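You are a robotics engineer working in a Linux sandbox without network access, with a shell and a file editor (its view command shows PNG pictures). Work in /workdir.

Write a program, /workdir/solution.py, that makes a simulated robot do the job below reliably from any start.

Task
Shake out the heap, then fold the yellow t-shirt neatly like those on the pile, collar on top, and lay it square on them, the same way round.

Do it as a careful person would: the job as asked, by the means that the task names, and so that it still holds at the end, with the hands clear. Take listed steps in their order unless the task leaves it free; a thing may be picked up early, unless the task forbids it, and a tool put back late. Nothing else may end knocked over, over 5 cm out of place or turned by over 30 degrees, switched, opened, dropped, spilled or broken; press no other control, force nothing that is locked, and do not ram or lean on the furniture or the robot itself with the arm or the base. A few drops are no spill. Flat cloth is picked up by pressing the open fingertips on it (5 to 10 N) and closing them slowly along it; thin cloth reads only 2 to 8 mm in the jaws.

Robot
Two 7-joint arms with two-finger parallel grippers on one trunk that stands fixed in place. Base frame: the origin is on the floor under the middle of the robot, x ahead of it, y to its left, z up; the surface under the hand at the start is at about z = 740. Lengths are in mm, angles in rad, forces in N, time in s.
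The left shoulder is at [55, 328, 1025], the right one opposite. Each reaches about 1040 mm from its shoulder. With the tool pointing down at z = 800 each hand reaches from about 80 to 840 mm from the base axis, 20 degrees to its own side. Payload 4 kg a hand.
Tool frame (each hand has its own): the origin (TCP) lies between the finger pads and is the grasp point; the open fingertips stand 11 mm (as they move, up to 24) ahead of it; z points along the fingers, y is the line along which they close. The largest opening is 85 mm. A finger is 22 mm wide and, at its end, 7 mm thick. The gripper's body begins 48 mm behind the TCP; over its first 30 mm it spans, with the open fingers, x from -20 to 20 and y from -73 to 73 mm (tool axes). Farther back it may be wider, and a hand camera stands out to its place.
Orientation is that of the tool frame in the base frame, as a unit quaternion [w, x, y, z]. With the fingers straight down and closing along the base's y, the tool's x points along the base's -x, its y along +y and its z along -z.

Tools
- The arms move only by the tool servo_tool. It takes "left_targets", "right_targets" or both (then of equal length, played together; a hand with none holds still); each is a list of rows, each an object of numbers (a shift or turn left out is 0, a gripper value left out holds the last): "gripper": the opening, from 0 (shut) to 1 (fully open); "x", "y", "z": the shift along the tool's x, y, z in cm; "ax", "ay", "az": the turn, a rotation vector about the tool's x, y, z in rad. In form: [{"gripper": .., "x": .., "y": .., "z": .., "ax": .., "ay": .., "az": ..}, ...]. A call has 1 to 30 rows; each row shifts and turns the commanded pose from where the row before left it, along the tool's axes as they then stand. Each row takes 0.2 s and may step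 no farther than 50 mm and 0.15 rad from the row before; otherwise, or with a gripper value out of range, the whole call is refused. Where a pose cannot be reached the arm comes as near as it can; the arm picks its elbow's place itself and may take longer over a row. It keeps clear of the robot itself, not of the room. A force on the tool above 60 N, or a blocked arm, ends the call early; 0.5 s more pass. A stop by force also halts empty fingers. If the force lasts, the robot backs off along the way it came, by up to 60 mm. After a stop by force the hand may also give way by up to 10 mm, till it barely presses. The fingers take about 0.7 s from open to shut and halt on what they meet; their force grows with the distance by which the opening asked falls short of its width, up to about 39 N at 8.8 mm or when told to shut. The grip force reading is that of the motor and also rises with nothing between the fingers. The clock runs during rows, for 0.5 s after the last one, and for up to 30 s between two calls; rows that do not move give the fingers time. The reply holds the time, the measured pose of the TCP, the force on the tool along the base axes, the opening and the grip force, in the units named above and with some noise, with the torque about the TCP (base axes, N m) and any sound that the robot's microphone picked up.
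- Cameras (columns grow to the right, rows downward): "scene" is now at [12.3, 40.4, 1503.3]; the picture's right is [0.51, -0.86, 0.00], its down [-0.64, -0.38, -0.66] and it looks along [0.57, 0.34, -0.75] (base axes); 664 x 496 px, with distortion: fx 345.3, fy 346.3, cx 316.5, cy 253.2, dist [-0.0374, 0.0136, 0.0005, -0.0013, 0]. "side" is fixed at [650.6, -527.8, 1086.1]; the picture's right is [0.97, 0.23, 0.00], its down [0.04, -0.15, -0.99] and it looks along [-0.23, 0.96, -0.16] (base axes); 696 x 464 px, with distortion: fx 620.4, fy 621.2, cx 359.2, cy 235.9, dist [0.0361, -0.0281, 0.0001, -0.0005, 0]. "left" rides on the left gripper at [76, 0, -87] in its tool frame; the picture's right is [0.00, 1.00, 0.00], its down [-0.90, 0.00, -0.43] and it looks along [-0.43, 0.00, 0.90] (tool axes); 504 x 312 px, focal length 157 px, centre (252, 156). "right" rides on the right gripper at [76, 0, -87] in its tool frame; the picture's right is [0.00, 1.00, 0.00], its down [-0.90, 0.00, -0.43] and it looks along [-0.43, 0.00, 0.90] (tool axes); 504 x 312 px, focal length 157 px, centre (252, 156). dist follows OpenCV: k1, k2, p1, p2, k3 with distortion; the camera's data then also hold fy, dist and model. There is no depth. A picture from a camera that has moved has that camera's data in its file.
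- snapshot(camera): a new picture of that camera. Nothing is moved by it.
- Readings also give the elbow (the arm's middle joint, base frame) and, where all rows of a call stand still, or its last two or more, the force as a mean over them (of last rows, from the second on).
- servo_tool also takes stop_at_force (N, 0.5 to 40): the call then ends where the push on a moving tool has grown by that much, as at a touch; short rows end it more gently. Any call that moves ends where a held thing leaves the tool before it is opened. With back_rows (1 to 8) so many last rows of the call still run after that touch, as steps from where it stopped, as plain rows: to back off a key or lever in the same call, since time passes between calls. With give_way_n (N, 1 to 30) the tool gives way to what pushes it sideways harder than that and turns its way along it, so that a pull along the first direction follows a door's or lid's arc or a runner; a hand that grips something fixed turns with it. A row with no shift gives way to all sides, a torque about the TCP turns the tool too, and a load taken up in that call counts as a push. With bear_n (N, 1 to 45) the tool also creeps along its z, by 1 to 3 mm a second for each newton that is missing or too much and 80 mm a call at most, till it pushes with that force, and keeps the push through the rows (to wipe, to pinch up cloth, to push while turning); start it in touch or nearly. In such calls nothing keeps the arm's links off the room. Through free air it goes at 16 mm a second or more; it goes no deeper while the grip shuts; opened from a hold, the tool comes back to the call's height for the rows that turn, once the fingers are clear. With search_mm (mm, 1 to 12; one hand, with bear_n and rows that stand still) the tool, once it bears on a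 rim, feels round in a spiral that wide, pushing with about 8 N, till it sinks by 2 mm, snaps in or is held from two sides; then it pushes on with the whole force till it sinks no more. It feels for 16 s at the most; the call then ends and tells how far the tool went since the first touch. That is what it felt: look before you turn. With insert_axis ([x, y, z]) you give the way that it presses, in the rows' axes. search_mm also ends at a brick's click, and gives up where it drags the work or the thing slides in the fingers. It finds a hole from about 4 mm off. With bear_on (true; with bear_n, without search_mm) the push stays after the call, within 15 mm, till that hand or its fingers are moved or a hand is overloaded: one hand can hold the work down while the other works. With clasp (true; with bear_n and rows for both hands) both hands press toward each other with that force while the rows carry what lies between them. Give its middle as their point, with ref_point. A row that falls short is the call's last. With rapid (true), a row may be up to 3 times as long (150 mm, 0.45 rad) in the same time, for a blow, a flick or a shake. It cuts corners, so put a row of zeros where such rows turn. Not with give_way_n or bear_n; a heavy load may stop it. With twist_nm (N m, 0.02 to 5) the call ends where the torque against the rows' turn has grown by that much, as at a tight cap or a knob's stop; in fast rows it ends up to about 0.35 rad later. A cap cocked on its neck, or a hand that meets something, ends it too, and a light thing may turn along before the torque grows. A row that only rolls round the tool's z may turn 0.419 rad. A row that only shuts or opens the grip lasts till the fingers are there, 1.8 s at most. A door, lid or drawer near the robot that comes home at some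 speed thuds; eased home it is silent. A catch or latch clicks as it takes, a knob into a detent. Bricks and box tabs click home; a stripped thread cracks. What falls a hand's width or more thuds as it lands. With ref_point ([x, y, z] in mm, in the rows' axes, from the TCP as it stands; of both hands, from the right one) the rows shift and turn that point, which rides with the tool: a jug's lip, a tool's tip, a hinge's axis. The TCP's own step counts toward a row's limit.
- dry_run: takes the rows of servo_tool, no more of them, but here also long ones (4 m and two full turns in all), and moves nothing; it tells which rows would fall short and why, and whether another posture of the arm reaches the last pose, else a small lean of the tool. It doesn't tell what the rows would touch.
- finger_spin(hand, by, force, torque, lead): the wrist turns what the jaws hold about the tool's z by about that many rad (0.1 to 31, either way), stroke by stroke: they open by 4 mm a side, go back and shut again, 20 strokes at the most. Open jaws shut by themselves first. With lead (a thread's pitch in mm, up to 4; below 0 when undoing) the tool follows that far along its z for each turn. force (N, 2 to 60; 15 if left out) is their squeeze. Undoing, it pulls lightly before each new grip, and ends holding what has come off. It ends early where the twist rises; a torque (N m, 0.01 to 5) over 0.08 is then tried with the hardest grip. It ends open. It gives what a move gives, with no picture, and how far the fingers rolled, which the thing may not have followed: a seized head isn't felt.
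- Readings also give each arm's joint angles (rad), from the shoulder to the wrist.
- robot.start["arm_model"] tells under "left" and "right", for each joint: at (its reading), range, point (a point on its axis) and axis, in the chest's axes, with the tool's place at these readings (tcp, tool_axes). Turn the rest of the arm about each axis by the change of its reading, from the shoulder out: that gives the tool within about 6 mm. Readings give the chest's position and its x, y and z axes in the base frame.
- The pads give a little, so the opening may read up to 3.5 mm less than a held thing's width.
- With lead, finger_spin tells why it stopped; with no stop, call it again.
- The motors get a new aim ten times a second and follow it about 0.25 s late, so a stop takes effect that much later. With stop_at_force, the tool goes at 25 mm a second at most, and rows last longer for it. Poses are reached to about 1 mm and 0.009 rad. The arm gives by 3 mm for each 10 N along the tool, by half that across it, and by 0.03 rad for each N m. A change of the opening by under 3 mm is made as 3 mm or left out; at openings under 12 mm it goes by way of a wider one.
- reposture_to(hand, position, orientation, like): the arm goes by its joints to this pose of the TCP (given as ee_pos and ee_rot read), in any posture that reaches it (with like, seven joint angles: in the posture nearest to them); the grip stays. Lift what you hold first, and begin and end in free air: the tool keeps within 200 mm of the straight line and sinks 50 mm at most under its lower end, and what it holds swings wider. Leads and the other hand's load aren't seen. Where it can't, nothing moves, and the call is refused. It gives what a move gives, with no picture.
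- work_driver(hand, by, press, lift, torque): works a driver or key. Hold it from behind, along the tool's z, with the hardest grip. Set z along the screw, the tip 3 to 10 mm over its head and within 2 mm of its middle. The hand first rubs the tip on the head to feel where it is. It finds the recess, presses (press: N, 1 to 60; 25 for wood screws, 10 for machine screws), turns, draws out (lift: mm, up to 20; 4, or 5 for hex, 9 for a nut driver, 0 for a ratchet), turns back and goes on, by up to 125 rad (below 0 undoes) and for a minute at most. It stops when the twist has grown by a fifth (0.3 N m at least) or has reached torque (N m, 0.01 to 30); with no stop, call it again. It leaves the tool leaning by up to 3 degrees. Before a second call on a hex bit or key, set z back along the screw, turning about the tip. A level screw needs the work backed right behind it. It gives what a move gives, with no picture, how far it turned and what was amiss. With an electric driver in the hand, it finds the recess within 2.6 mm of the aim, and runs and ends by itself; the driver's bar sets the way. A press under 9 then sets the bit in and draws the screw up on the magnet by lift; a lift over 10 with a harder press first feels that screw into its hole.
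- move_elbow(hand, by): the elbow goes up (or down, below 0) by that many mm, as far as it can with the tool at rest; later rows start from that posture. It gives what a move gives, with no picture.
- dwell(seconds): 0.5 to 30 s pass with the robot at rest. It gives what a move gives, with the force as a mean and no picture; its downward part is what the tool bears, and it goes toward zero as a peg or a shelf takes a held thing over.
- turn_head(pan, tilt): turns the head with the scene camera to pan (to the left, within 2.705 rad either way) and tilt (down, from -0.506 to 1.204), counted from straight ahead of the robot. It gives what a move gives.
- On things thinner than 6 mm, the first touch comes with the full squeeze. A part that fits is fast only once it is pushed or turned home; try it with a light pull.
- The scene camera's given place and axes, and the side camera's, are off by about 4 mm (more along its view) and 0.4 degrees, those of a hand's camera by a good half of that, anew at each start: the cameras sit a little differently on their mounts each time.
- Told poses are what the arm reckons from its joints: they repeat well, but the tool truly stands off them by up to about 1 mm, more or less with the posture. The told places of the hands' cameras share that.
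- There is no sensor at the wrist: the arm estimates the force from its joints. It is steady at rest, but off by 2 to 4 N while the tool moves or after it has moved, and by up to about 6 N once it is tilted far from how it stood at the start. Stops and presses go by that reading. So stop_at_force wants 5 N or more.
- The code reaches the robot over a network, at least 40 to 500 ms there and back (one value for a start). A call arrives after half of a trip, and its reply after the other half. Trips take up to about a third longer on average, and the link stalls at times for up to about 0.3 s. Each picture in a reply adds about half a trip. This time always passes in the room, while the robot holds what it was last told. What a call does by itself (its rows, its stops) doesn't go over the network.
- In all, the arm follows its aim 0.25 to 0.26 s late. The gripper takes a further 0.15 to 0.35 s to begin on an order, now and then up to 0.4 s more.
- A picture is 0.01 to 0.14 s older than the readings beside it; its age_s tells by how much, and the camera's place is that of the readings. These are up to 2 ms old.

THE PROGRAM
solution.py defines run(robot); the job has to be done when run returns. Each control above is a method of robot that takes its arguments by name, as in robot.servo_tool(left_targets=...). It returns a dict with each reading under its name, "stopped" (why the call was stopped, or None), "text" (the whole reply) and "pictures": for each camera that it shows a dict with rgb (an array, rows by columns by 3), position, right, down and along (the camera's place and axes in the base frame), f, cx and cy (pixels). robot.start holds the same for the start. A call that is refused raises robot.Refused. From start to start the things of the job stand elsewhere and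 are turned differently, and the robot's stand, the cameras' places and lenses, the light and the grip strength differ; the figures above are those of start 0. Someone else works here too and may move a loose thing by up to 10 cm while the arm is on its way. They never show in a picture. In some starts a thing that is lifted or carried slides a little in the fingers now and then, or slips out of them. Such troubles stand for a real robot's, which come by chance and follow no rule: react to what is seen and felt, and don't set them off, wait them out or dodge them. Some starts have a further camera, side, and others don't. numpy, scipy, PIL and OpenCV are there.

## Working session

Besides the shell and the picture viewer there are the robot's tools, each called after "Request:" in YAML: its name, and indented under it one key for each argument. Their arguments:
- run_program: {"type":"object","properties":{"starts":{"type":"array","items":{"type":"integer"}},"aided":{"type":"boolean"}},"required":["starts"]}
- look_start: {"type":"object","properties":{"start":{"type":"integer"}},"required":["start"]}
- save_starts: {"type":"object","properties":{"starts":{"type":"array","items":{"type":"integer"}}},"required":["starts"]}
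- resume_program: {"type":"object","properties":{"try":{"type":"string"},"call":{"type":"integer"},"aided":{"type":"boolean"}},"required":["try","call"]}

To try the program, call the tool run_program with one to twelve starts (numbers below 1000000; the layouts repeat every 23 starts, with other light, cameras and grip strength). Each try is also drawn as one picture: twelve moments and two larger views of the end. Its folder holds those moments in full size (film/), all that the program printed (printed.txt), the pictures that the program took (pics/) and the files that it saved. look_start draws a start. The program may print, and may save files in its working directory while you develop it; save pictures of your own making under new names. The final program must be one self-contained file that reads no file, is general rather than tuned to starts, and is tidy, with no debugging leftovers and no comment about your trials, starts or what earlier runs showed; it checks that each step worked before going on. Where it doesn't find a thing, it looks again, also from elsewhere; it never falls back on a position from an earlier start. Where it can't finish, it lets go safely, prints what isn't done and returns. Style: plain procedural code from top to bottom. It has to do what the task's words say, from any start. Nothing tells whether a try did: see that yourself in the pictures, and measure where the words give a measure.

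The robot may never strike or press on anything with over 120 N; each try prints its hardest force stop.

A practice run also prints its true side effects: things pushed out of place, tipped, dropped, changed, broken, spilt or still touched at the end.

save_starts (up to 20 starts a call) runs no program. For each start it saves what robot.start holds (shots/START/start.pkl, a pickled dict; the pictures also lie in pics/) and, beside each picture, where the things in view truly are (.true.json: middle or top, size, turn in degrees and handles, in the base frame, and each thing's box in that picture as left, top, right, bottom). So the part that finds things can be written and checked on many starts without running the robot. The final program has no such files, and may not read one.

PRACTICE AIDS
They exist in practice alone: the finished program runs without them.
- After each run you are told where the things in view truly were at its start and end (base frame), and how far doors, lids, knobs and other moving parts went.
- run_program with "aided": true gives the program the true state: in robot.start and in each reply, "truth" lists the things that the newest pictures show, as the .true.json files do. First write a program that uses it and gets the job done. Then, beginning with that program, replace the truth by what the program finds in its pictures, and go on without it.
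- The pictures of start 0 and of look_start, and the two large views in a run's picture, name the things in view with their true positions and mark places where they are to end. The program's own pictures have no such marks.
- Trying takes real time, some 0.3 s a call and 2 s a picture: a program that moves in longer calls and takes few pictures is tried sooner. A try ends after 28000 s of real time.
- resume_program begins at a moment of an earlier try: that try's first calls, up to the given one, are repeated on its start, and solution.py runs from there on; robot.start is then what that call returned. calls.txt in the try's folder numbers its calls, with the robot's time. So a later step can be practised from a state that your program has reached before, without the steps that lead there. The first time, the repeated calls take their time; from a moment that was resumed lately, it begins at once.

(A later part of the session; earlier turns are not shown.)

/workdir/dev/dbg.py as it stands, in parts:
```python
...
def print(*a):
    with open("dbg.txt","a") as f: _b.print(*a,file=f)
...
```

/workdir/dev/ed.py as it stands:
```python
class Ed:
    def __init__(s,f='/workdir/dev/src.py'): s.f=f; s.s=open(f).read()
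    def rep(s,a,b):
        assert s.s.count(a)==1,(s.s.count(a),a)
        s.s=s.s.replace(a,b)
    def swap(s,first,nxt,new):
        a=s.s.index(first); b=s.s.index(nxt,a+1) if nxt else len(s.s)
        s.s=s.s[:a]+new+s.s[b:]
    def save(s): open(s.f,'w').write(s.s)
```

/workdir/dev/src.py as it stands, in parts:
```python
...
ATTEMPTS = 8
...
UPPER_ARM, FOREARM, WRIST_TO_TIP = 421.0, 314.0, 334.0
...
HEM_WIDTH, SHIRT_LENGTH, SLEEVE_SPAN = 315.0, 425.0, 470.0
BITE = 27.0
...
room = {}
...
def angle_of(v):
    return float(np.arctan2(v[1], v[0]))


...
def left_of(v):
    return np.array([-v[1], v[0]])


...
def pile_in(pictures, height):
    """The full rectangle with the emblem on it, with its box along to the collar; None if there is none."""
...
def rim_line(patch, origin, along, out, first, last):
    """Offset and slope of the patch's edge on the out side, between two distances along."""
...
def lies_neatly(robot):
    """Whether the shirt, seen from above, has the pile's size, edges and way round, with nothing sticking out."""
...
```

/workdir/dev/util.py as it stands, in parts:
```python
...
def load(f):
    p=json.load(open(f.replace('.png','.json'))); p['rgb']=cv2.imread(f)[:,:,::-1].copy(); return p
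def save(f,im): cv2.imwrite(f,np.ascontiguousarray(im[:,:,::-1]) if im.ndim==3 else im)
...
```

View /workdir/dev/o.png

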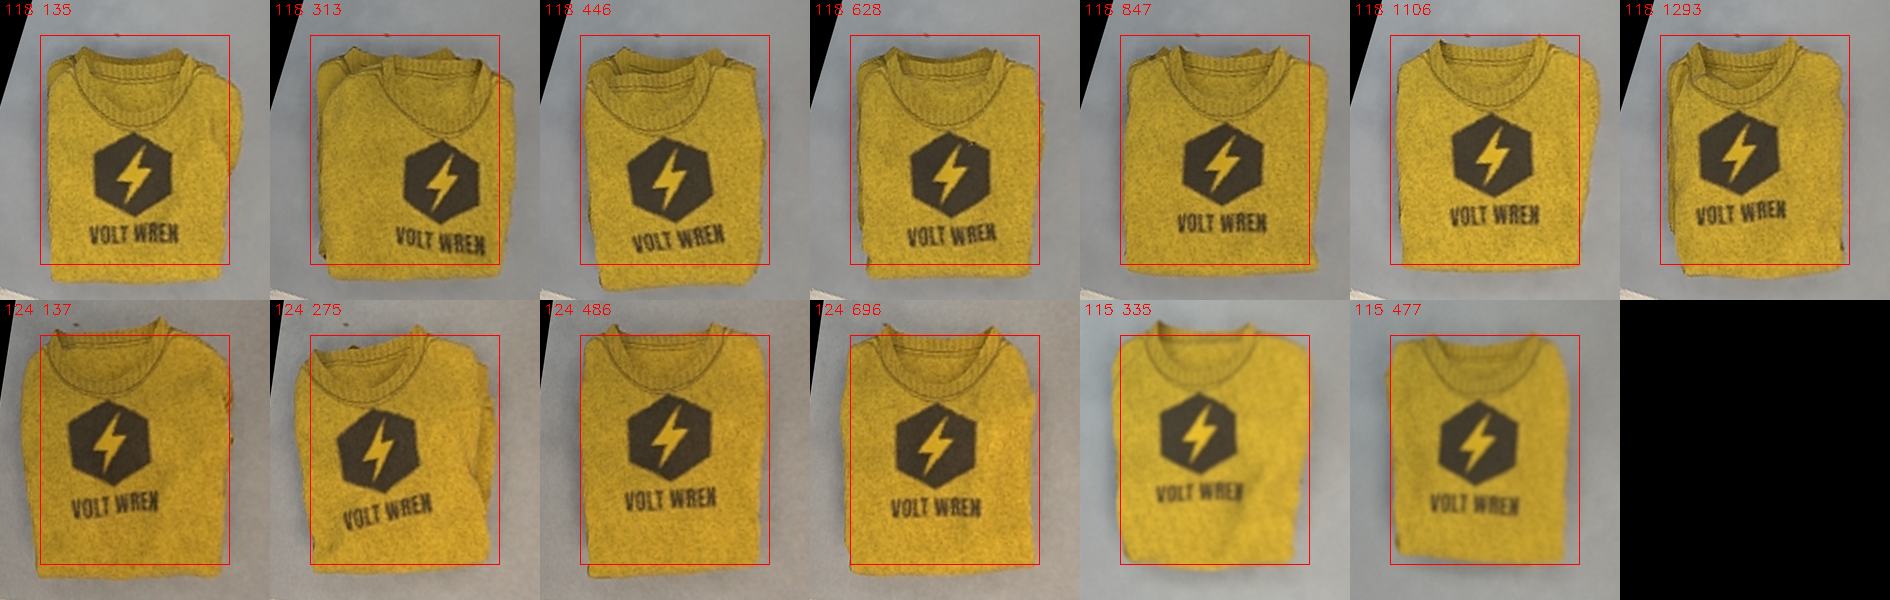

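```bash
cd /workdir/dev; cat > t17.py <<'E'
from util import *
import sys,glob,src,json,pickle
from src import *
from multiprocessing import Pool
np.set_printoptions(precision=0,suppress=True); room['table']=740.
def one(d):
    pile=None; rows=[]
    for f in sorted(glob.glob(d+'/pics/*_right.png'),key=lambda f:int(f.split('/')[-1].split('_')[0]))[1:]:
        p=load(f)
        if p['position'][1]>-300: continue
        q=[dict(p,rgb=p['rgb'][:165].copy())]; t=pile_in(q,29.5)
        if pile is None or (t and np.linalg.norm(t['emblem']-pile['emblem'])<1.5 and abs(t['area']-pile['area'])<500): pile=t; continue
        top=pile_in(q,51.5); along=pile['along']; across=left_of(along)
        if top:
            sides = np.array([across, -across, -along, along])
            reach, pile_reach = (np.percentile((p_["cells"] - pile["middle"]) @ sides.T, 99.9, axis=0) for p_ in (top, pile))
            edges, slopes = np.transpose([rim_line(top, pile["middle"], left_of(out), out, -70, 71) for out in sides[:3]])
            rows.append([int(d.split('/')[-1][:3]),int(d.split('start')[1]),*pile['middle'],np.degrees(angle_of(along)),*(reach-pile_reach),*((top['emblem']-pile['emblem'])@sides.T[:,[0,3]]),*(100*slopes)])
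    return rows
with Pool(8) as P: R=np.array(sum(P.map(one,[d for r in sys.argv[1:] for d in glob.glob(f'/workdir/runs/{r}_*')]),[]))
np.save('/tmp/lays.npy',R); print(len(R))
E
python3 t17.py 032 036 043 044; python3 - <<'E'
import numpy as np,cv2
R=np.load('/tmp/lays.npy'); np.set_printoptions(precision=2,suppress=True)
off=np.array([{32:30,36:30,43:31,44:26}[int(r)] for r in R[:,0]])-26
x,y,a=R[:,2],R[:,3],R[:,4]
Y={'crease':-R[:,7]-off,'collar':R[:,8]-off,'embal':R[:,10]-off,'lat':(R[:,5]-R[:,6])/2,'embac':R[:,9],'turn':R[:,11:14].mean(1),'wid':R[:,5]+R[:,6],'len':R[:,7]+R[:,8],'taper':R[:,12]-R[:,11]}
A=np.column_stack([x*0+1,(x-460)/100,(y+470)/100,a/10,R[:,0]>=43])
for k,v in Y.items():
    c=np.linalg.lstsq(A,v,rcond=None)[0]; s=(v-A@c).std(); print(k,c,'se',s*np.sqrt(np.diag(np.linalg.inv(A.T@A))),round(s,1))
for lo,hi in((380,415),(415,440),(440,470),(470,520),(520,600)):
    m=(x>lo)&(x<=hi); print(lo,m.sum(),{k:round(float(np.median(v[m])),1) for k,v in Y.items()})
E
```

```text
66
crease [-9.98  6.14  0.51 -1.43  1.02] se [0.88 0.91 1.19 0.39 1.1 ] 4.3
collar [ 3.11  3.74  6.21 -0.82  2.97] se [1.13 1.17 1.53 0.49 1.41] 5.5
embal [ 7.3   9.82  6.72 -1.62  2.18] se [1.86 1.93 2.53 0.82 2.32] 9.1
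lat [-0.39  2.82  4.58 -0.95  0.08] se [0.89 0.92 1.21 0.39 1.11] 4.4
embac [ 4.67  3.14  4.48 -1.53 -0.54] se [1.94 2.01 2.63 0.85 2.42] 9.5
turn [ 0.5  -0.78 -1.29  0.04  0.5 ] se [0.62 0.65 0.85 0.27 0.78] 3.1
wid [14.82 -1.08 -0.52  0.64 -2.99] se [1.69 1.76 2.3  0.74 2.11] 8.3
len [13.08 -2.4   5.7   0.61  1.94] se [1.14 1.19 1.55 0.5  1.43] 5.6
taper [11.65 -1.46  0.07 -0.48 -0.17] se [1.13 1.17 1.53 0.49 1.4 ] 5.5
380 18 {'crease': -14.2, 'collar': 0.5, 'embal': 2.2, 'lat': -1.4, 'embac': 1.6, 'turn': 1.0, 'wid': 13.7, 'len': 14.0, 'taper': 11.9}
415 5 {'crease': -8.6, 'collar': 11.1, 'embal': 14.8, 'lat': -2.1, 'embac': 5.3, 'turn': 3.0, 'wid': 16.2, 'len': 18.8, 'taper': 13.8}
440 17 {'crease': -12.8, 'collar': 5.7, 'embal': 7.4, 'lat': 0.6, 'embac': 4.8, 'turn': -0.8, 'wid': 13.5, 'len': 19.7, 'taper': 13.6}
470 15 {'crease': -6.8, 'collar': 7.3, 'embal': 15.3, 'lat': 1.7, 'embac': 2.9, 'turn': 0.9, 'wid': 9.7, 'len': 12.4, 'taper': 12.1}
520 11 {'crease': -3.4, 'collar': 9.5, 'embal': 18.0, 'lat': 3.2, 'embac': 6.0, 'turn': -0.5, 'wid': 13.6, 'len': 11.0, 'taper': 8.6}
```

```bash
cd /workdir/dev; cp src.py src_044.py; python3 - <<'E'
from ed import Ed
e=Ed()
e.rep('ATTEMPTS = 8','ATTEMPTS = 10')
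e.rep('''BITE = 27.0
HEM_TUCK, SHOULDER_TUCK = 14.0, 4.0
''','''BITE = 27.0

# How much farther than the pile's width the sides are folded in, since they spring open a little when carried.
HEM_TUCK, FAR_SHOULDER_TUCK, NEAR_SHOULDER_TUCK = 14.0, 8.0, 2.0
''')
e.rep('''    """Fold one side with its sleeve onto the back: side 1 is the far one.

    The hem is folded farther in than the shoulder, since it springs open a little when it is carried.
    A bunched sleeve is taken farther too, since it pulls out.
    """''','''    """Fold one side onto the back; side 1 is the far one. A bunched sleeve is taken farther, since it pulls out."""''')
e.rep('''    tucks = {"left": HEM_TUCK, "right": SHOULDER_TUCK + max(SLEEVE_SPAN / 2 - edges["right"], 0) / 6}
''','''    bunched = max(SLEEVE_SPAN / 2 - edges["right"], 0)
    tucks = {"left": HEM_TUCK, "right": (FAR_SHOULDER_TUCK if side > 0 else NEAR_SHOULDER_TUCK) + bunched / 6}
''')
e.rep('''    end = pile["middle"] - (packet["length"] / 2 - 26) * pile["along"]
    over = end + hang * ahead
    forward = np.clip((end[0] - 360) / WRIST_TO_TIP, -0.15, 0.4)
''','''    crease = pile["middle"] - packet["length"] / 2 * pile["along"]
    forward = np.clip((crease[0] - 333) / WRIST_TO_TIP, -0.15, 0.4)
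    end = crease + (BITE + 3) * (1 - np.sin(forward)) * pile["along"]
    over = end + hang * ahead
''')
e.rep('''def lies_neatly(robot):
    """Whether the shirt, seen from above, has the pile's size, edges and way round, with nothing sticking out."""''','''def lies_neatly(robot, slack):
    """Whether the shirt, seen from above, has the pile's size, edges and way round, with nothing sticking out.

    The limits keep a margin for errors of measurement; slack, from 0 to 1, gives up part of it.
    """''')
e.rep('''    flush = overhang.max() < 17 and overhang.reshape(2, 2).sum(axis=1).max() < 25
''','''    flush = overhang.max() < 17 + 6 * slack and overhang.reshape(2, 2).sum(axis=1).max() < 25
''')
e.rep('''abs(shift @ across) < 15 and -15 < shift @ along < 30''','''abs(shift @ across) < 15 + 6 * slack and -15 - 6 * slack < shift @ along < 30''')
e.rep('lies_neatly(robot):\n                raise','lies_neatly(robot, attempt / ATTEMPTS):\n                raise')
e.save()
E
awk 'length>120{print FNR": "length}' src.py; cp src.py ../solution.py; cd ..; python3 -c "import solution"
```

```text
(no output)
```

Request:
run_program:
  starts: [127,128,129,130,131,132,133,134,135,136,137,141]

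```text
start 127: the program ran to its end; ended at 264 s after 108 calls; force stops 0; side effects: none; picture: runs/045_start127/film.png
truly, at the start (base frame, mm): yellow t-shirt middle [613.0, 267.0, 772.0], its own corners (two of the hem, then the upper outer ends) [[598.0, 345.0, 741.0], [615.0, 275.0, 741.0], [521.0, 206.0, 741.0], [682.0, 331.0, 741.0]], the middle of its top edge [600.0, 181.0, 745.0], 21% lying open
truly, at the end (base frame, mm): yellow t-shirt middle [434.0, -506.0, 793.0], its own corners (two of the hem, then the upper outer ends) [[499.0, -446.0, 783.0], [537.0, -513.0, 788.0], [473.0, -452.0, 799.0], [481.0, -547.0, 792.0]], the middle of its top edge [549.0, -467.0, 783.0], 28% lying open; folded yellow t-shirt middle [450.0, -498.0, 771.0], turned -70.0 degrees; folded yellow t-shirt middle [458.0, -489.0, 750.0], turned -73.0 degrees
Done: the shirt lies folded on the pile.

start 128: the program ran to its end; ended at 581 s after 237 calls; force stops 0; side effects: none; picture: runs/045_start128/film.png
truly, at the start (base frame, mm): yellow t-shirt middle [617.0, 309.0, 772.0], its own corners (two of the hem, then the upper outer ends) [[594.0, 385.0, 741.0], [619.0, 317.0, 741.0], [532.0, 239.0, 741.0], [679.0, 381.0, 741.0]], the middle of its top edge [614.0, 223.0, 745.0], 21% lying open
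truly, at the end (base frame, mm): yellow t-shirt middle [439.0, -516.0, 794.0], its own corners (two of the hem, then the upper outer ends) [[527.0, -459.0, 791.0], [543.0, -530.0, 788.0], [481.0, -522.0, 793.0], [481.0, -571.0, 794.0]], the middle of its top edge [549.0, -476.0, 783.0], 26% lying open; folded yellow t-shirt middle [454.0, -507.0, 771.0], turned -71.0 degrees; folded yellow t-shirt middle [463.0, -498.0, 750.0], turned -74.0 degrees
Setback: the shirt does not lie neatly on the pile
Done: the shirt lies folded on the pile.

start 129: the program ran to its end; ended at 267 s after 108 calls; force stops 0; side effects: none; picture: runs/045_start129/film.png
truly, at the start (base frame, mm): yellow t-shirt middle [606.0, 395.0, 772.0], its own corners (two of the hem, then the upper outer ends) [[589.0, 473.0, 741.0], [608.0, 403.0, 741.0], [516.0, 332.0, 741.0], [673.0, 461.0, 741.0]], the middle of its top edge [596.0, 309.0, 745.0], 21% lying open
truly, at the end (base frame, mm): yellow t-shirt middle [387.0, -406.0, 794.0], its own corners (two of the hem, then the upper outer ends) [[437.0, -340.0, 783.0], [480.0, -422.0, 784.0], [420.0, -360.0, 796.0], [456.0, -387.0, 798.0]], the middle of its top edge [515.0, -379.0, 784.0], 30% lying open; folded yellow t-shirt middle [402.0, -406.0, 771.0], turned -71.0 degrees; folded yellow t-shirt middle [411.0, -396.0, 750.0], turned -73.0 degrees
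Done: the shirt lies folded on the pile.

start 130: the program ran to its end; ended at 258 s after 109 calls; force stops 0; side effects: none; picture: runs/045_start130/film.png
truly, at the start (base frame, mm): yellow t-shirt middle [594.0, 282.0, 772.0], its own corners (two of the hem, then the upper outer ends) [[598.0, 361.0, 741.0], [598.0, 288.0, 741.0], [491.0, 243.0, 741.0], [676.0, 329.0, 741.0]], the middle of its top edge [563.0, 201.0, 745.0], 20% lying open
truly, at the end (base frame, mm): yellow t-shirt middle [432.0, -487.0, 794.0], its own corners (two of the hem, then the upper outer ends) [[508.0, -445.0, 792.0], [529.0, -525.0, 786.0], [459.0, -484.0, 812.0], [489.0, -476.0, 797.0]], the middle of its top edge [553.0, -476.0, 783.0], 27% lying open; folded yellow t-shirt middle [454.0, -485.0, 771.0], turned -87.0 degrees; folded yellow t-shirt middle [465.0, -480.0, 750.0], turned -90.0 degrees
Done: the shirt lies folded on the pile.

start 131: the program ran to its end; ended at 696 s after 286 calls; force stops 0; side effects: none; picture: runs/045_start131/film.png
truly, at the start (base frame, mm): yellow t-shirt middle [533.0, 343.0, 772.0], its own corners (two of the hem, then the upper outer ends) [[541.0, 422.0, 741.0], [537.0, 349.0, 741.0], [427.0, 309.0, 741.0], [617.0, 385.0, 741.0]], the middle of its top edge [497.0, 264.0, 745.0], 20% lying open
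truly, at the end (base frame, mm): yellow t-shirt middle [417.0, -467.0, 793.0], its own corners (two of the hem, then the upper outer ends) [[488.0, -402.0, 783.0], [525.0, -499.0, 788.0], [459.0, -436.0, 796.0], [455.0, -497.0, 796.0]], the middle of its top edge [537.0, -450.0, 783.0], 29% lying open; folded yellow t-shirt middle [428.0, -464.0, 771.0], turned -77.0 degrees; folded yellow t-shirt middle [438.0, -451.0, 750.0], turned -79.0 degrees
Setback: the shirt does not lie neatly on the pile
Done: the shirt lies folded on the pile.

start 132: the program ran to its end; ended at 526 s after 200 calls; force stops 0; side effects: none; picture: runs/045_start132/film.png
truly, at the start (base frame, mm): yellow t-shirt middle [570.0, 290.0, 772.0], its own corners (two of the hem, then the upper outer ends) [[599.0, 364.0, 741.0], [576.0, 294.0, 741.0], [460.0, 286.0, 741.0], [663.0, 308.0, 741.0]], the middle of its top edge [515.0, 223.0, 745.0], 20% lying open
truly, at the end (base frame, mm): yellow t-shirt middle [399.0, -477.0, 793.0], its own corners (two of the hem, then the upper outer ends) [[507.0, -452.0, 786.0], [464.0, -550.0, 786.0], [446.0, -497.0, 791.0], [412.0, -506.0, 789.0]], the middle of its top edge [513.0, -509.0, 781.0], 28% lying open; folded yellow t-shirt middle [400.0, -480.0, 771.0], turned -107.0 degrees; folded yellow t-shirt middle [410.0, -478.0, 750.0], turned -110.0 degrees
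Setback: a side fold is not straight
Done: the shirt lies folded on the pile.

start 133: the program ran to its end; ended at 614 s after 237 calls; force stops 0; side effects: none; picture: runs/045_start133/film.png
truly, at the start (base frame, mm): yellow t-shirt middle [625.0, 264.0, 772.0], its own corners (two of the hem, then the upper outer ends) [[604.0, 341.0, 741.0], [627.0, 271.0, 741.0], [538.0, 195.0, 741.0], [689.0, 333.0, 741.0]], the middle of its top edge [620.0, 177.0, 745.0], 21% lying open
truly, at the end (base frame, mm): yellow t-shirt middle [407.0, -501.0, 794.0], its own corners (two of the hem, then the upper outer ends) [[492.0, -434.0, 786.0], [489.0, -511.0, 785.0], [411.0, -504.0, 799.0], [428.0, -514.0, 787.0]], the middle of its top edge [525.0, -457.0, 782.0], 27% lying open; folded yellow t-shirt middle [414.0, -501.0, 771.0], turned -73.0 degrees; folded yellow t-shirt middle [424.0, -490.0, 750.0], turned -75.0 degrees
Setback: the shirt does not lie neatly on the pile
Done: the shirt lies folded on the pile.

start 134: the program ran to its end; ended at 284 s after 108 calls; force stops 0; side effects: none; picture: runs/045_start134/film.png
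truly, at the start (base frame, mm): yellow t-shirt middle [548.0, 364.0, 772.0], its own corners (two of the hem, then the upper outer ends) [[542.0, 444.0, 741.0], [552.0, 371.0, 741.0], [451.0, 313.0, 741.0], [624.0, 421.0, 741.0]], the middle of its top edge [528.0, 280.0, 745.0], 20% lying open
truly, at the end (base frame, mm): yellow t-shirt middle [417.0, -516.0, 793.0], its own corners (two of the hem, then the upper outer ends) [[529.0, -492.0, 791.0], [485.0, -589.0, 791.0], [451.0, -487.0, 800.0], [436.0, -577.0, 792.0]], the middle of its top edge [529.0, -561.0, 783.0], 28% lying open; folded yellow t-shirt middle [425.0, -511.0, 771.0], turned -107.0 degrees; folded yellow t-shirt middle [435.0, -510.0, 750.0], turned -110.0 degrees
Done: the shirt lies folded on the pile.

start 135: the program ran to its end; ended at 650 s after 253 calls; force stops 0; side effects: none; picture: runs/045_start135/film.png
truly, at the start (base frame, mm): yellow t-shirt middle [602.0, 265.0, 772.0], its own corners (two of the hem, then the upper outer ends) [[568.0, 337.0, 741.0], [603.0, 272.0, 741.0], [528.0, 182.0, 741.0], [653.0, 344.0, 741.0]], the middle of its top edge [612.0, 178.0, 745.0], 20% lying open
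truly, at the end (base frame, mm): yellow t-shirt middle [398.0, -501.0, 793.0], its own corners (two of the hem, then the upper outer ends) [[500.0, -457.0, 785.0], [469.0, -547.0, 786.0], [437.0, -525.0, 796.0], [420.0, -561.0, 798.0]], the middle of its top edge [520.0, -527.0, 780.0], 29% lying open; folded yellow t-shirt middle [404.0, -497.0, 771.0], turned -99.0 degrees; folded yellow t-shirt middle [414.0, -500.0, 750.0], turned -102.0 degrees
Setback: the shirt does not lie neatly on the pile
Done: the shirt lies folded on the pile.

start 136: the program ran to its end; ended at 664 s after 262 calls; force stops 0; side effects: none; picture: runs/045_start136/film.png
truly, at the start (base frame, mm): yellow t-shirt middle [590.0, 287.0, 772.0], its own corners (two of the hem, then the upper outer ends) [[608.0, 365.0, 741.0], [595.0, 293.0, 741.0], [481.0, 268.0, 741.0], [679.0, 318.0, 741.0]], the middle of its top edge [545.0, 214.0, 745.0], 20% lying open
truly, at the end (base frame, mm): yellow t-shirt middle [419.0, -527.0, 794.0], its own corners (two of the hem, then the upper outer ends) [[497.0, -454.0, 786.0], [497.0, -533.0, 786.0], [467.0, -528.0, 795.0], [447.0, -546.0, 790.0]], the middle of its top edge [546.0, -501.0, 782.0], 28% lying open; folded yellow t-shirt middle [434.0, -524.0, 771.0], turned -75.0 degrees; folded yellow t-shirt middle [444.0, -512.0, 750.0], turned -77.0 degrees
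Setback: the shirt does not lie neatly on the pile
Done: the shirt lies folded on the pile.

start 137: the program ran to its end; ended at 651 s after 268 calls; force stops 0; side effects: none; picture: runs/045_start137/film.png
truly, at the start (base frame, mm): yellow t-shirt middle [579.0, 327.0, 772.0], its own corners (two of the hem, then the upper outer ends) [[600.0, 404.0, 741.0], [584.0, 333.0, 741.0], [469.0, 313.0, 741.0], [669.0, 354.0, 741.0]], the middle of its top edge [530.0, 256.0, 745.0], 21% lying open
truly, at the end (base frame, mm): yellow t-shirt middle [486.0, -462.0, 794.0], its own corners (two of the hem, then the upper outer ends) [[550.0, -371.0, 783.0], [590.0, -471.0, 784.0], [540.0, -491.0, 794.0], [542.0, -450.0, 791.0]], the middle of its top edge [592.0, -413.0, 783.0], 27% lying open; folded yellow t-shirt middle [500.0, -451.0, 771.0], turned -66.0 degrees; folded yellow t-shirt middle [507.0, -444.0, 750.0], turned -68.0 degrees
Setback: the shirt does not lie neatly on the pile
Done: the shirt lies folded on the pile.

start 141: the program ran to its end; ended at 656 s after 237 calls; force stops 0; side effects: none; picture: runs/045_start141/film.png
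truly, at the start (base frame, mm): yellow t-shirt middle [593.0, 250.0, 772.0], its own corners (two of the hem, then the upper outer ends) [[611.0, 327.0, 741.0], [598.0, 255.0, 741.0], [485.0, 230.0, 741.0], [682.0, 281.0, 741.0]], the middle of its top edge [548.0, 175.0, 745.0], 21% lying open
truly, at the end (base frame, mm): yellow t-shirt middle [395.0, -481.0, 795.0], its own corners (two of the hem, then the upper outer ends) [[467.0, -405.0, 783.0], [484.0, -522.0, 787.0], [411.0, -497.0, 800.0], [430.0, -441.0, 788.0]], the middle of its top edge [509.0, -443.0, 783.0], 28% lying open; folded yellow t-shirt middle [409.0, -477.0, 771.0], turned -73.0 degrees; folded yellow t-shirt middle [418.0, -466.0, 750.0], turned -76.0 degrees
Setback: the shirt does not lie neatly on the pile
Done: the shirt lies folded on the pile.
```

```bash
cd /workdir/dev; python3 val.py 045 | cut -c1-100
```

```text
127 edges L R crease collar [-3.  7. 15. -7.] size [0. 2.] turn -1 fill 0.93 emb 4 [] Done: th
128 edges L R crease collar [-7. -6.  7. -6.] size [-15.  -8.] turn 1 fill 0.94 emb 0 ['Setback: the
129 edges L R crease collar [5. 1. 8. 8.] size [1. 9.] turn -3 fill 0.93 emb -6 [] Done: th
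130 edges L R crease collar [ -7.   5.  11. -11.] size [-5. -6.] turn 0 fill 0.93 emb 9 [] Done: th
131 edges L R crease collar [6. 8. 2. 5.] size [7. 1.] turn -4 fill 0.91 emb 0 ['Setback: the shirt 
132 edges L R crease collar [ 1. -5. -3.  4.] size [-7. -4.] turn 0 fill 0.94 emb 7 ['Setback: a sid
133 edges L R crease collar [ -1. -10.   1.   6.] size [-14.   1.] turn 1 fill 0.96 emb 6 ['Setback:
134 edges L R crease collar [-11.  11.  -4.   7.] size [-2. -6.] turn -4 fill 0.93 emb -6 [] Done: t
135 edges L R crease collar [-3.  3.  1.  8.] size [-2.  2.] turn -2 fill 0.95 emb -8 ['Setback: the
136 edges L R crease collar [-2. -9.  9.  6.] size [-15.   9.] turn 1 fill 0.95 emb -6 ['Setback: th
137 edges L R crease collar [-7.  1.  6. -9.] size [-10.  -9.] turn 2 fill 0.93 emb 3 ['Setback: the
141 edges L R crease collar [-1. -3.  5.  3.] size [-9.  1.] turn 2 fill 0.93 emb 10 ['Setback: the 
```

View /workdir/dev/o.png

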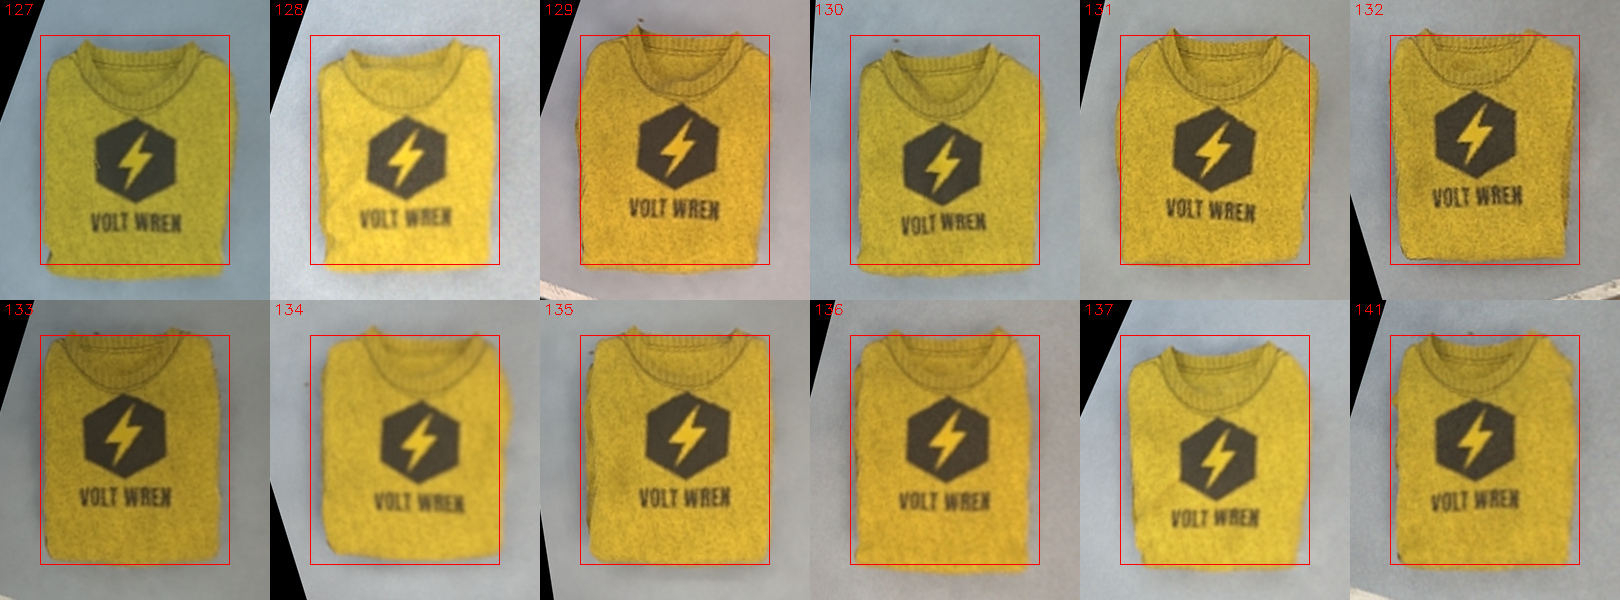

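```bash
cd /workdir; cmp solution.py dev/src.py && echo same; wc solution.py; python3 -m py_compile solution.py && echo ok; grep -n "open(\|imwrite\|\.save\|truth\|pickle" solution.py; grep -n "print(" solution.py; grep -n "#" solution.py | head -80
```

```text
same
 1002  6310 47460 solution.py
ok
360:            print("While letting go:", trouble)
994:            print("Done: the shirt lies folded on the pile.")
997:            print("Setback:", trouble)
1000:            print("Setback: a part that is to be measured is not in the picture")
1002:    print("Not done:", undone)
21:# The robot.
33:# The garment, lying flat, and how much of an edge the jaws take.
37:# How much farther than the pile's width the sides are folded in, since they spring open a little when carried.
40:# The cloth that goes into the bend of a fold; pinched from the side, it bends once more at the jaws.
43:# The map onto which pictures are laid.
55:# ---------------------------------------------------------------- geometry
132:# ---------------------------------------------------------------- moving
363:# ---------------------------------------------------------------- seeing
554:# ---------------------------------------------------------------- getting ready
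575:# ---------------------------------------------------------------- shaking out
809:# ---------------------------------------------------------------- folding
```

```bash
cd /workdir/dev; timeout 500 python3 val.py 045
```

```text
127 edges L R crease collar [-3.  7. 15. -7.] size [0. 2.] turn -1 fill 0.93 emb 4 [] Done: th
128 edges L R crease collar [-7. -6.  7. -6.] size [-15.  -8.] turn 1 fill 0.94 emb 0 ['Setback: the shirt does not lie neatly on the pi'] Done: th
129 edges L R crease collar [5. 1. 8. 8.] size [1. 9.] turn -3 fill 0.93 emb -6 [] Done: th
130 edges L R crease collar [ -7.   5.  11. -11.] size [-5. -6.] turn 0 fill 0.93 emb 9 [] Done: th
131 edges L R crease collar [6. 8. 2. 5.] size [7. 1.] turn -4 fill 0.91 emb 0 ['Setback: the shirt does not lie neatly on the pi'] Done: th
132 edges L R crease collar [ 1. -5. -3.  4.] size [-7. -4.] turn 0 fill 0.94 emb 7 ['Setback: a side fold is not straight'] Done: th
133 edges L R crease collar [ -1. -10.   1.   6.] size [-14.   1.] turn 1 fill 0.96 emb 6 ['Setback: the shirt does not lie neatly on the pi'] Done: th
134 edges L R crease collar [-11.  11.  -4.   7.] size [-2. -6.] turn -4 fill 0.93 emb -6 [] Done: th
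135 edges L R crease collar [-3.  3.  1.  8.] size [-2.  2.] turn -2 fill 0.95 emb -8 ['Setback: the shirt does not lie neatly on the pi'] Done: th
136 edges L R crease collar [-2. -9.  9.  6.] size [-15.   9.] turn 1 fill 0.95 emb -6 ['Setback: the shirt does not lie neatly on the pi'] Done: th
137 edges L R crease collar [-7.  1.  6. -9.] size [-10.  -9.] turn 2 fill 0.93 emb 3 ['Setback: the shirt does not lie neatly on the pi'] Done: th
141 edges L R crease collar [-1. -3.  5.  3.] size [-9.  1.] turn 2 fill 0.93 emb 10 ['Setback: the shirt does not lie neatly on the pi'] Done: th
```

View /workdir/dev/o.png

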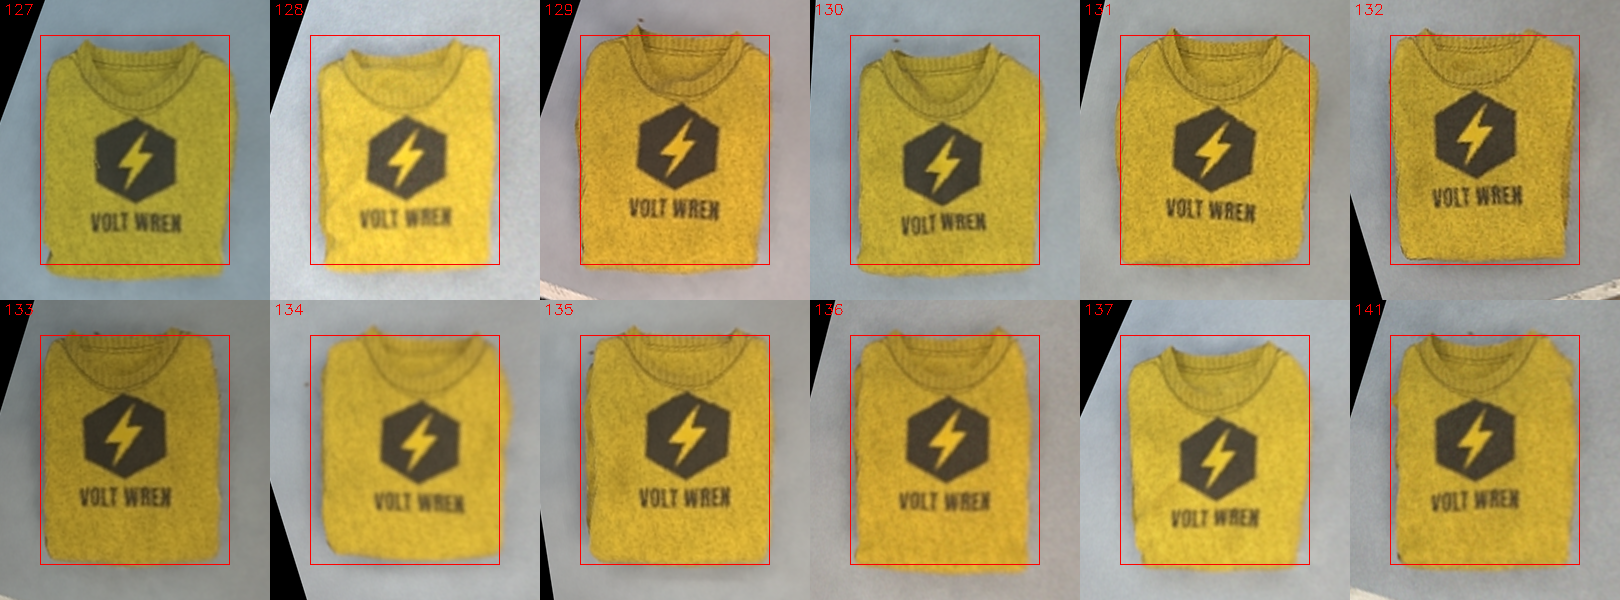

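```bash
cd /workdir; sed -n 1,60p solution.py; sed -n 805,1002p solution.py; cat dev/rej.py
```

```text
"""Shake out a heaped t-shirt, fold it like those on the pile and lay it on them.

Lengths are in mm, angles in rad. A waypoint is (fingertip point, tool rotation, opening);
None, or an entry left out, keeps what was there before.
"""
import itertools

import cv2
import numpy as np
from scipy import ndimage, optimize
from scipy.spatial.transform import Rotation

ATTEMPTS = 10
PI = np.pi
HANDS = ("left", "right")
SIDE = {"left": 1, "right": -1}
OTHER = {"left": "right", "right": "left"}
UP = np.array([0.0, 0.0, 1.0])
UPRIGHT = (0.0, 0.0)

# The robot.
SHOULDER = {"left": np.array([60.0, 330.0, 1025.0]), "right": np.array([60.0, -330.0, 1025.0])}
PARKING = {"left": np.array([440.0, 330.0, 1050.0]), "right": np.array([470.0, -400.0, 1050.0])}
WALL_LIMIT = 372.0
UPPER_ARM, FOREARM, WRIST_TO_TIP = 421.0, 314.0, 334.0
TCP_TO_TIP = 24.0
FULL_OPENING = 85.0
EMPTY_OPENING = 0.7
CAMERA_OUT, CAMERA_BACK = 76.0, 111.0
FINGER_ROW = 165
HEAD_TILT = 0.9

# The garment, lying flat, and how much of an edge the jaws take.
HEM_WIDTH, SHIRT_LENGTH, SLEEVE_SPAN = 315.0, 425.0, 470.0
BITE = 27.0

# How much farther than the pile's width the sides are folded in, since they spring open a little when carried.
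HEM_TUCK, FAR_SHOULDER_TUCK, NEAR_SHOULDER_TUCK = 14.0, 8.0, 2.0

# The cloth that goes into the bend of a fold; pinched from the side, it bends once more at the jaws.
FOLD_LOSS, SIDE_GRIP_LOSS = 10.0, 52.0

# The map onto which pictures are laid.
CELL = 2.0
GRID = np.stack(np.meshgrid(np.arange(100, 1100, CELL), np.arange(-900, 700, CELL), indexing="ij"), -1)

now = {}
room = {}


class Setback(Exception):
    """A step did not work; the shirt has to be looked at anew."""


# ---------------------------------------------------------------- geometry

def unit(v):
    return np.asarray(v, float) / max(np.linalg.norm(v), 1e-9)


            open_heap(robot, lowest_corner(shirt) if was_spread else outer_corner(shirt, attempt))
    raise Setback("the shirt does not come to lie open")


# ---------------------------------------------------------------- folding

def swing_over(robot, folds, way, arch):
    """Carry held edges the given way over their creases, in arcs whose height is arch times their span.

    folds gives each hand (end point, its height, upright rotation, the stretch of the way in which it tilts back).
    """
    ways = {}
    for hand, (end, rest, upright, stretch) in folds.items():
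        start, R = tip(hand)[:2], rotation(hand)
        rise = arch * np.linalg.norm(end - start)
        turn = Rotation.from_matrix(R.T @ tilted(upright, -way, 0.6)).as_rotvec()
        ways[hand] = []
        for t in np.linspace(0.1, 1, 10):
            point = above(start + (end - start) * (1 - np.cos(PI * t)) / 2, 8 + (rest - 8) * t + rise * np.sin(PI * t))
            ways[hand].append((point, R @ turned(np.interp(t, stretch, (0, 1)) * turn)))
    move(robot, ways)
    release(robot, {hand: 35 * way for hand in folds})


def fold_side(robot, shirt, frame, side):
    """Fold one side onto the back; side 1 is the far one. A bunched sleeve is taken farther, since it pulls out."""
    origin, up = frame["origin"], frame["up"]
    out, half = side * left_of(up), room["pile"]["width"] / 2
    u, v = frame_points(shirt, frame)
    u = side * u
    seam = u[v < 80].max()
    places = {"left": v[(u > seam - 45) & (u < seam - 15)].min() + 24,
              "right": v[(v > 200) & (u > u[v > 200].max() - 28)].mean()}
    edges = {hand: np.percentile(u[np.abs(v - places[hand]) < 10], 99) for hand in HANDS}
    bunched = max(SLEEVE_SPAN / 2 - edges["right"], 0)
    tucks = {"left": HEM_TUCK, "right": (FAR_SHOULDER_TUCK if side > 0 else NEAR_SHOULDER_TUCK) + bunched / 6}
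    set_elbows(robot, 0.15, 0.1)
    pinch(robot, {hand: (origin + places[hand] * up + edges[hand] * out, -out, pointing_down(angle_of(SIDE[hand] * up)))
                  for hand in HANDS})
    folds = {}
    for hand, rest in zip(HANDS, (16, 19 if side > 0 else 24)):
        loss = FOLD_LOSS if abs(rotation(hand)[:2, 1] @ out) > 0.8 else SIDE_GRIP_LOSS
        end = origin + places[hand] * up + (2 * (half - tucks[hand]) - edges[hand] + BITE + loss) * out
        folds[hand] = (end, rest, pointing_down(angle_of(rotation(hand)[:, 0])), (0.3, 1))
    swing_over(robot, folds, -out, 0.28)
    shirt = survey(robot, shirt["outline"], 8.0)
    misfit = middle_line(shirt, origin, up, 30, 210)["widths"] - half - (frame["widths"] / 2 if side > 0 else half - 5)
    offset, slope = rim_line(shirt, origin, up, out, 30, 370)
    u, v = frame_points(shirt, frame)
    if np.abs(misfit).max() > 28 or (side * u - offset - slope * v).max() > 16:
        raise Setback("a side fold is not straight")
    return shirt


def fold_in_half(robot, shirt, frame):
    """Fold the hem up onto the back of the shoulders; the right hand tilts early to pass under the left arm."""
    lower, upper = (middle_line(shirt, frame["origin"], frame["up"], *part) for part in ((20, 180), (220, 385)))
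    up, length = upper["up"], frame_points(shirt, upper)[1].max()
    crease = length - room["pile"]["length"] + 2
    ready, spots, folds = {}, {}, {}
    for hand, tilts, ahead, stretch in (("left", (0.07, 0.28), 0, (0.55, 1)), ("right", (0.33, 0.12), 110, (0, 0.3))):
        out, offset = SIDE[hand] * left_of(lower["up"]), max(lower["widths"][0] / 2 - 28, 60)
        line, R = lower["origin"] + offset * out, pointing_down(angle_of(out))
        edge = -rim_line(shirt, line, out, -lower["up"], -20, 21)[0]
        spots[hand] = (line + edge * lower["up"], lower["up"], tilted(R, -out, tilts[0]))
        ready[hand] = [(above(line + ahead * up, 60), spots[hand][2])]
        end = upper["origin"] + SIDE[hand] * offset * left_of(up) + (2 * crease - edge - BITE - 2 * FOLD_LOSS) * up
        folds[hand] = (end, 26, tilted(R, -out, tilts[1]), stretch)
    set_elbows(robot, -0.35, 0.35)
    move(robot, ready)
    pinch(robot, spots, 1.4, BITE + 3, 35)
    swing_over(robot, folds, up, 0.37)
    move(robot, {hand: [(tip(hand) + np.append(SIDE[hand] * (40 * left_of(up) - 70 * up), 50),)] for hand in HANDS})
    shirt = survey(robot, [upper["origin"] + 0.75 * length * up], 14.0)
    box = box_of(shirt, up)
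    if not all(-15 < box[size] - room["pile"][size] < 22 for size in ("width", "length")) or box["fill"] < 0.85:
        raise Setback("the folded shirt is not the size of those on the pile")
    return dict(shirt, **box)


def take_by_crease(robot, packet):
    """See where the pile is now, and pinch the folded shirt's crease; returns the grips."""
    note_pile(robot, room["pile"]["middle"], room["pile"]["height"])
    up, half = packet["along"], max(packet["width"] / 2 - 30, 60)
    grips = {"left": tilted(pointing_down(-PI / 2), [0, -1], 0.35), "right": pointing_down(-PI / 2)}
    spots = {}
    for hand in HANDS:
        edge = edge_point(packet, packet["middle"] + SIDE[hand] * half * left_of(-up), up)
        spots[hand] = (edge, up, turned(angle_of(-up) * UP) @ grips[hand])
    settle_arm(robot, "left", tip("left") - 15 * UP, 0.2)
    settle_arm(robot, "right", above(packet["middle"] + [20, -130], 220), 0.7, 0.0)
    pinch(robot, spots, 2.8, BITE + 8)
    return grips


def lay_on_pile(robot, packet, grips):
    """Lift the folded shirt by its crease, turn it and lay it on the pile from the collar end back.

    The hands tilt differently, which keeps the wrists apart.
    """
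    pile, up = room["pile"], packet["along"]
    middle, half, facing = pair_now()
    top, hang = pile["height"], packet["length"] - 26
    goal = angle_of(pile["along"]) - wrap(facing - angle_of(-up))
    ahead = heading(goal)
    crease = pile["middle"] - packet["length"] / 2 * pile["along"]
    forward = np.clip((crease[0] - 333) / WRIST_TO_TIP, -0.15, 0.4)
    end = crease + (BITE + 3) * (1 - np.sin(forward)) * pile["along"]
    over = end + hang * ahead
    lift = [(middle + shift * up, height, facing - swing, 0, (0.35, 0.25))
            for shift, height, swing in ((15, 70, 0), (50, 170, 0), (70, top + hang + 30, 0.3))]
    turn = [(0.8 * lift[-1][0] + 0.2 * over, top + hang + 50, 0.35 * facing + 0.65 * goal, 0.05, (0.25, 0.15))]
    arc = ((1.15, 1.08), (1.12, 0.92), (0.85, 0.82), (0.5, 0.62), (0.25, 0.37), (0.08, 0.13), (0, 0))
    lay = [(end + out * hang * ahead, top + 21 + height * hang, goal, forward, UPRIGHT) for out, height in arc]
    for stations, step in ((lift, 40), (turn, 40), (lay, 30)):
        move(robot, pair_way(stations, half, grips), step=step)
    leave = ((0, 0, 18), (0, 0, 18), (2, 1, 18), (5, 2, 36), (11, 2, 54), (20, 3, 54), (30, 4, 54), (42, 8, 54),
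             (52, 30, 54), (52, 80, 54))
    move(robot, {hand: [(tip(hand) + np.append(-back * ahead, rise), None, opening) for back, rise, opening in leave]
                 for hand in HANDS})


def pat_flat(robot):
    """Pat the shirt on the pile smooth with the open fingers, from the collar to the crease."""
    pile = room["pile"]
    R = pointing_down(angle_of(pile["along"]))
    spots = [pile["middle"] + along * pile["along"] + across * left_of(pile["along"])
             for along in (70, 35, 0, -35, -75) for across in (-28, 28)]
    touch = pile["height"] + finger_drop(R, 80)
    move(robot, {"right": [(above(spot, touch + gap), R, 80) for spot in spots for gap in (55, 25, 10, 10, 25, 55)]})


def lies_neatly(robot, slack):
    """Whether the shirt, seen from above, has the pile's size, edges and way round, with nothing sticking out.

    The limits keep a margin for errors of measurement; slack, from 0 to 1, gives up part of it.
    """
    pile = room["pile"]
    top = measure_pile(robot, pile["middle"], pile["height"] + 22)
    if not top:
        return False
    along, across = pile["along"], left_of(pile["along"])
    sides = np.array([across, -across, -along, along])
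    reach, pile_reach = (np.percentile((p["cells"] - pile["middle"]) @ sides.T, 99.9, axis=0) for p in (top, pile))
    edges, slopes = np.transpose([rim_line(top, pile["middle"], left_of(out), out, -70, 71) for out in sides[:3]])
    overhang, shift = reach - pile_reach, top["emblem"] - pile["emblem"]
    flush = overhang.max() < 17 + 6 * slack and overhang.reshape(2, 2).sum(axis=1).max() < 25
    square = top["along"] @ along > 0.9 and abs(slopes.mean()) < 0.07 and (reach[:3] - edges).max() < 12
    return flush and square and abs(shift @ across) < 15 + 6 * slack and -15 - 6 * slack < shift @ along < 30


def take_off_pile(robot):
    """Pluck a shirt that lies badly off the pile, and lay it on the table."""
    spot = room["pile"]["middle"]
    height = height_at(robot, spot, room["pile"]["height"] + 80) - room["table"]
    if height < room["pile"]["height"] + 2:
        raise Setback("the shirt is neither on the table nor on the pile")
    pinch(robot, {"right": (spot, heading(0), pointing_down(PI / 2))}, height + 2)
    move(robot, {"right": [(above(spot, 380),)]})
    lay_strip(robot, "right")
    let_go(robot)


def run(robot):
    now.update(robot.start)
    room.clear()
    room.update(table=740.0, arms=robot.start["arm_model"])
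    for attempt in range(ATTEMPTS):
        try:
            undone = "the shirt is not shaken out, folded or laid on the pile"
            if "pile" not in room:
                ready_arms(robot)
                learn_table(robot)
                find_pile(robot)
            if attempt and not look_round(robot, shirt_in, 15.0)[0]:
                take_off_pile(robot)
            shirt, frame = shake_out(robot, attempt)
            undone = "the shirt is not folded or laid on the pile"
            for side in (1, -1):
                shirt = fold_side(robot, shirt, frame, side)
            packet = fold_in_half(robot, shirt, frame)
            undone = "the shirt does not lie neatly on the pile"
            grips = take_by_crease(robot, packet)
            lay_on_pile(robot, packet, grips)
            let_go(robot)
            pat_flat(robot)
            if not lies_neatly(robot, attempt / ATTEMPTS):
                raise Setback(undone)
            park(robot)
            print("Done: the shirt lies folded on the pile.")
            return
        except (Setback, robot.Refused) as trouble:
            print("Setback:", trouble)
            let_go(robot)
        except (ValueError, IndexError):
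            print("Setback: a part that is to be measured is not in the picture")
            let_go(robot)
    print("Not done:", undone)
"""rej.py RUN starts...: every picture of the pile from above, with the numbers of lies_neatly"""
from util import *
import sys,glob,src,json
from src import *
ims=[]; np.set_printoptions(precision=0,suppress=True); room['table']=740.
for n in sys.argv[2:]:
    d=f'/workdir/runs/{sys.argv[1]}_start{n}'; pile=None
    for f in sorted(glob.glob(d+'/pics/*_right.png'),key=lambda f:int(f.split('/')[-1].split('_')[0]))[1:]:
        p=load(f)
        if p['position'][1]>-300: continue
        q=[dict(p,rgb=p['rgb'][:165].copy())]; t=pile_in(q,29.5)
        if pile is None or (t and np.linalg.norm(t['emblem']-pile['emblem'])<1.5 and abs(t['area']-pile['area'])<500): pile=t; continue
        top=pile_in(q,51.5); a=along=pile['along']; l=across=left_of(a); c=pile['middle']+[3,-1]; k=f.split('/')[-1].split('_')[0]
        if top:
            sides = np.array([across, -across, -along, along])
            reach, pile_reach = (np.percentile((p_["cells"] - pile["middle"]) @ sides.T, 99.9, axis=0) for p_ in (top, pile))
            edges, slopes = np.transpose([rim_line(top, pile["middle"], left_of(out), out, -70, 71) for out in sides[:3]])
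            print(n,k,'over',reach-pile_reach,'bulge',reach[:3]-edges,'slope',100*slopes,round(100*slopes.mean()),'emb',(top['emblem']-pile['emblem'])@sides.T[:,[0,3]],round(top['along']@along,2))
        else: print(n,k,'none')
        W=150; U,V=np.meshgrid(np.arange(W,-W,-1.),np.arange(W-15,-W+15,-1.),indexing='ij'); Q=c+U[...,None]*a+V[...,None]*l
        uv=project(p,np.dstack([Q,U*0+792])).astype('f4')-.5; im=cv2.remap(p['rgb'],uv[...,0],uv[...,1],cv2.INTER_CUBIC)
        cv2.rectangle(im,(int(W-15-94.5),int(W-114.5)),(int(W-15+94.5),int(W+114.5)),(255,0,0)); cv2.putText(im,n+' '+k,(3,14),0,0.5,(255,0,0)); ims.append(im)
save('o.png',tile(ims,7))
```

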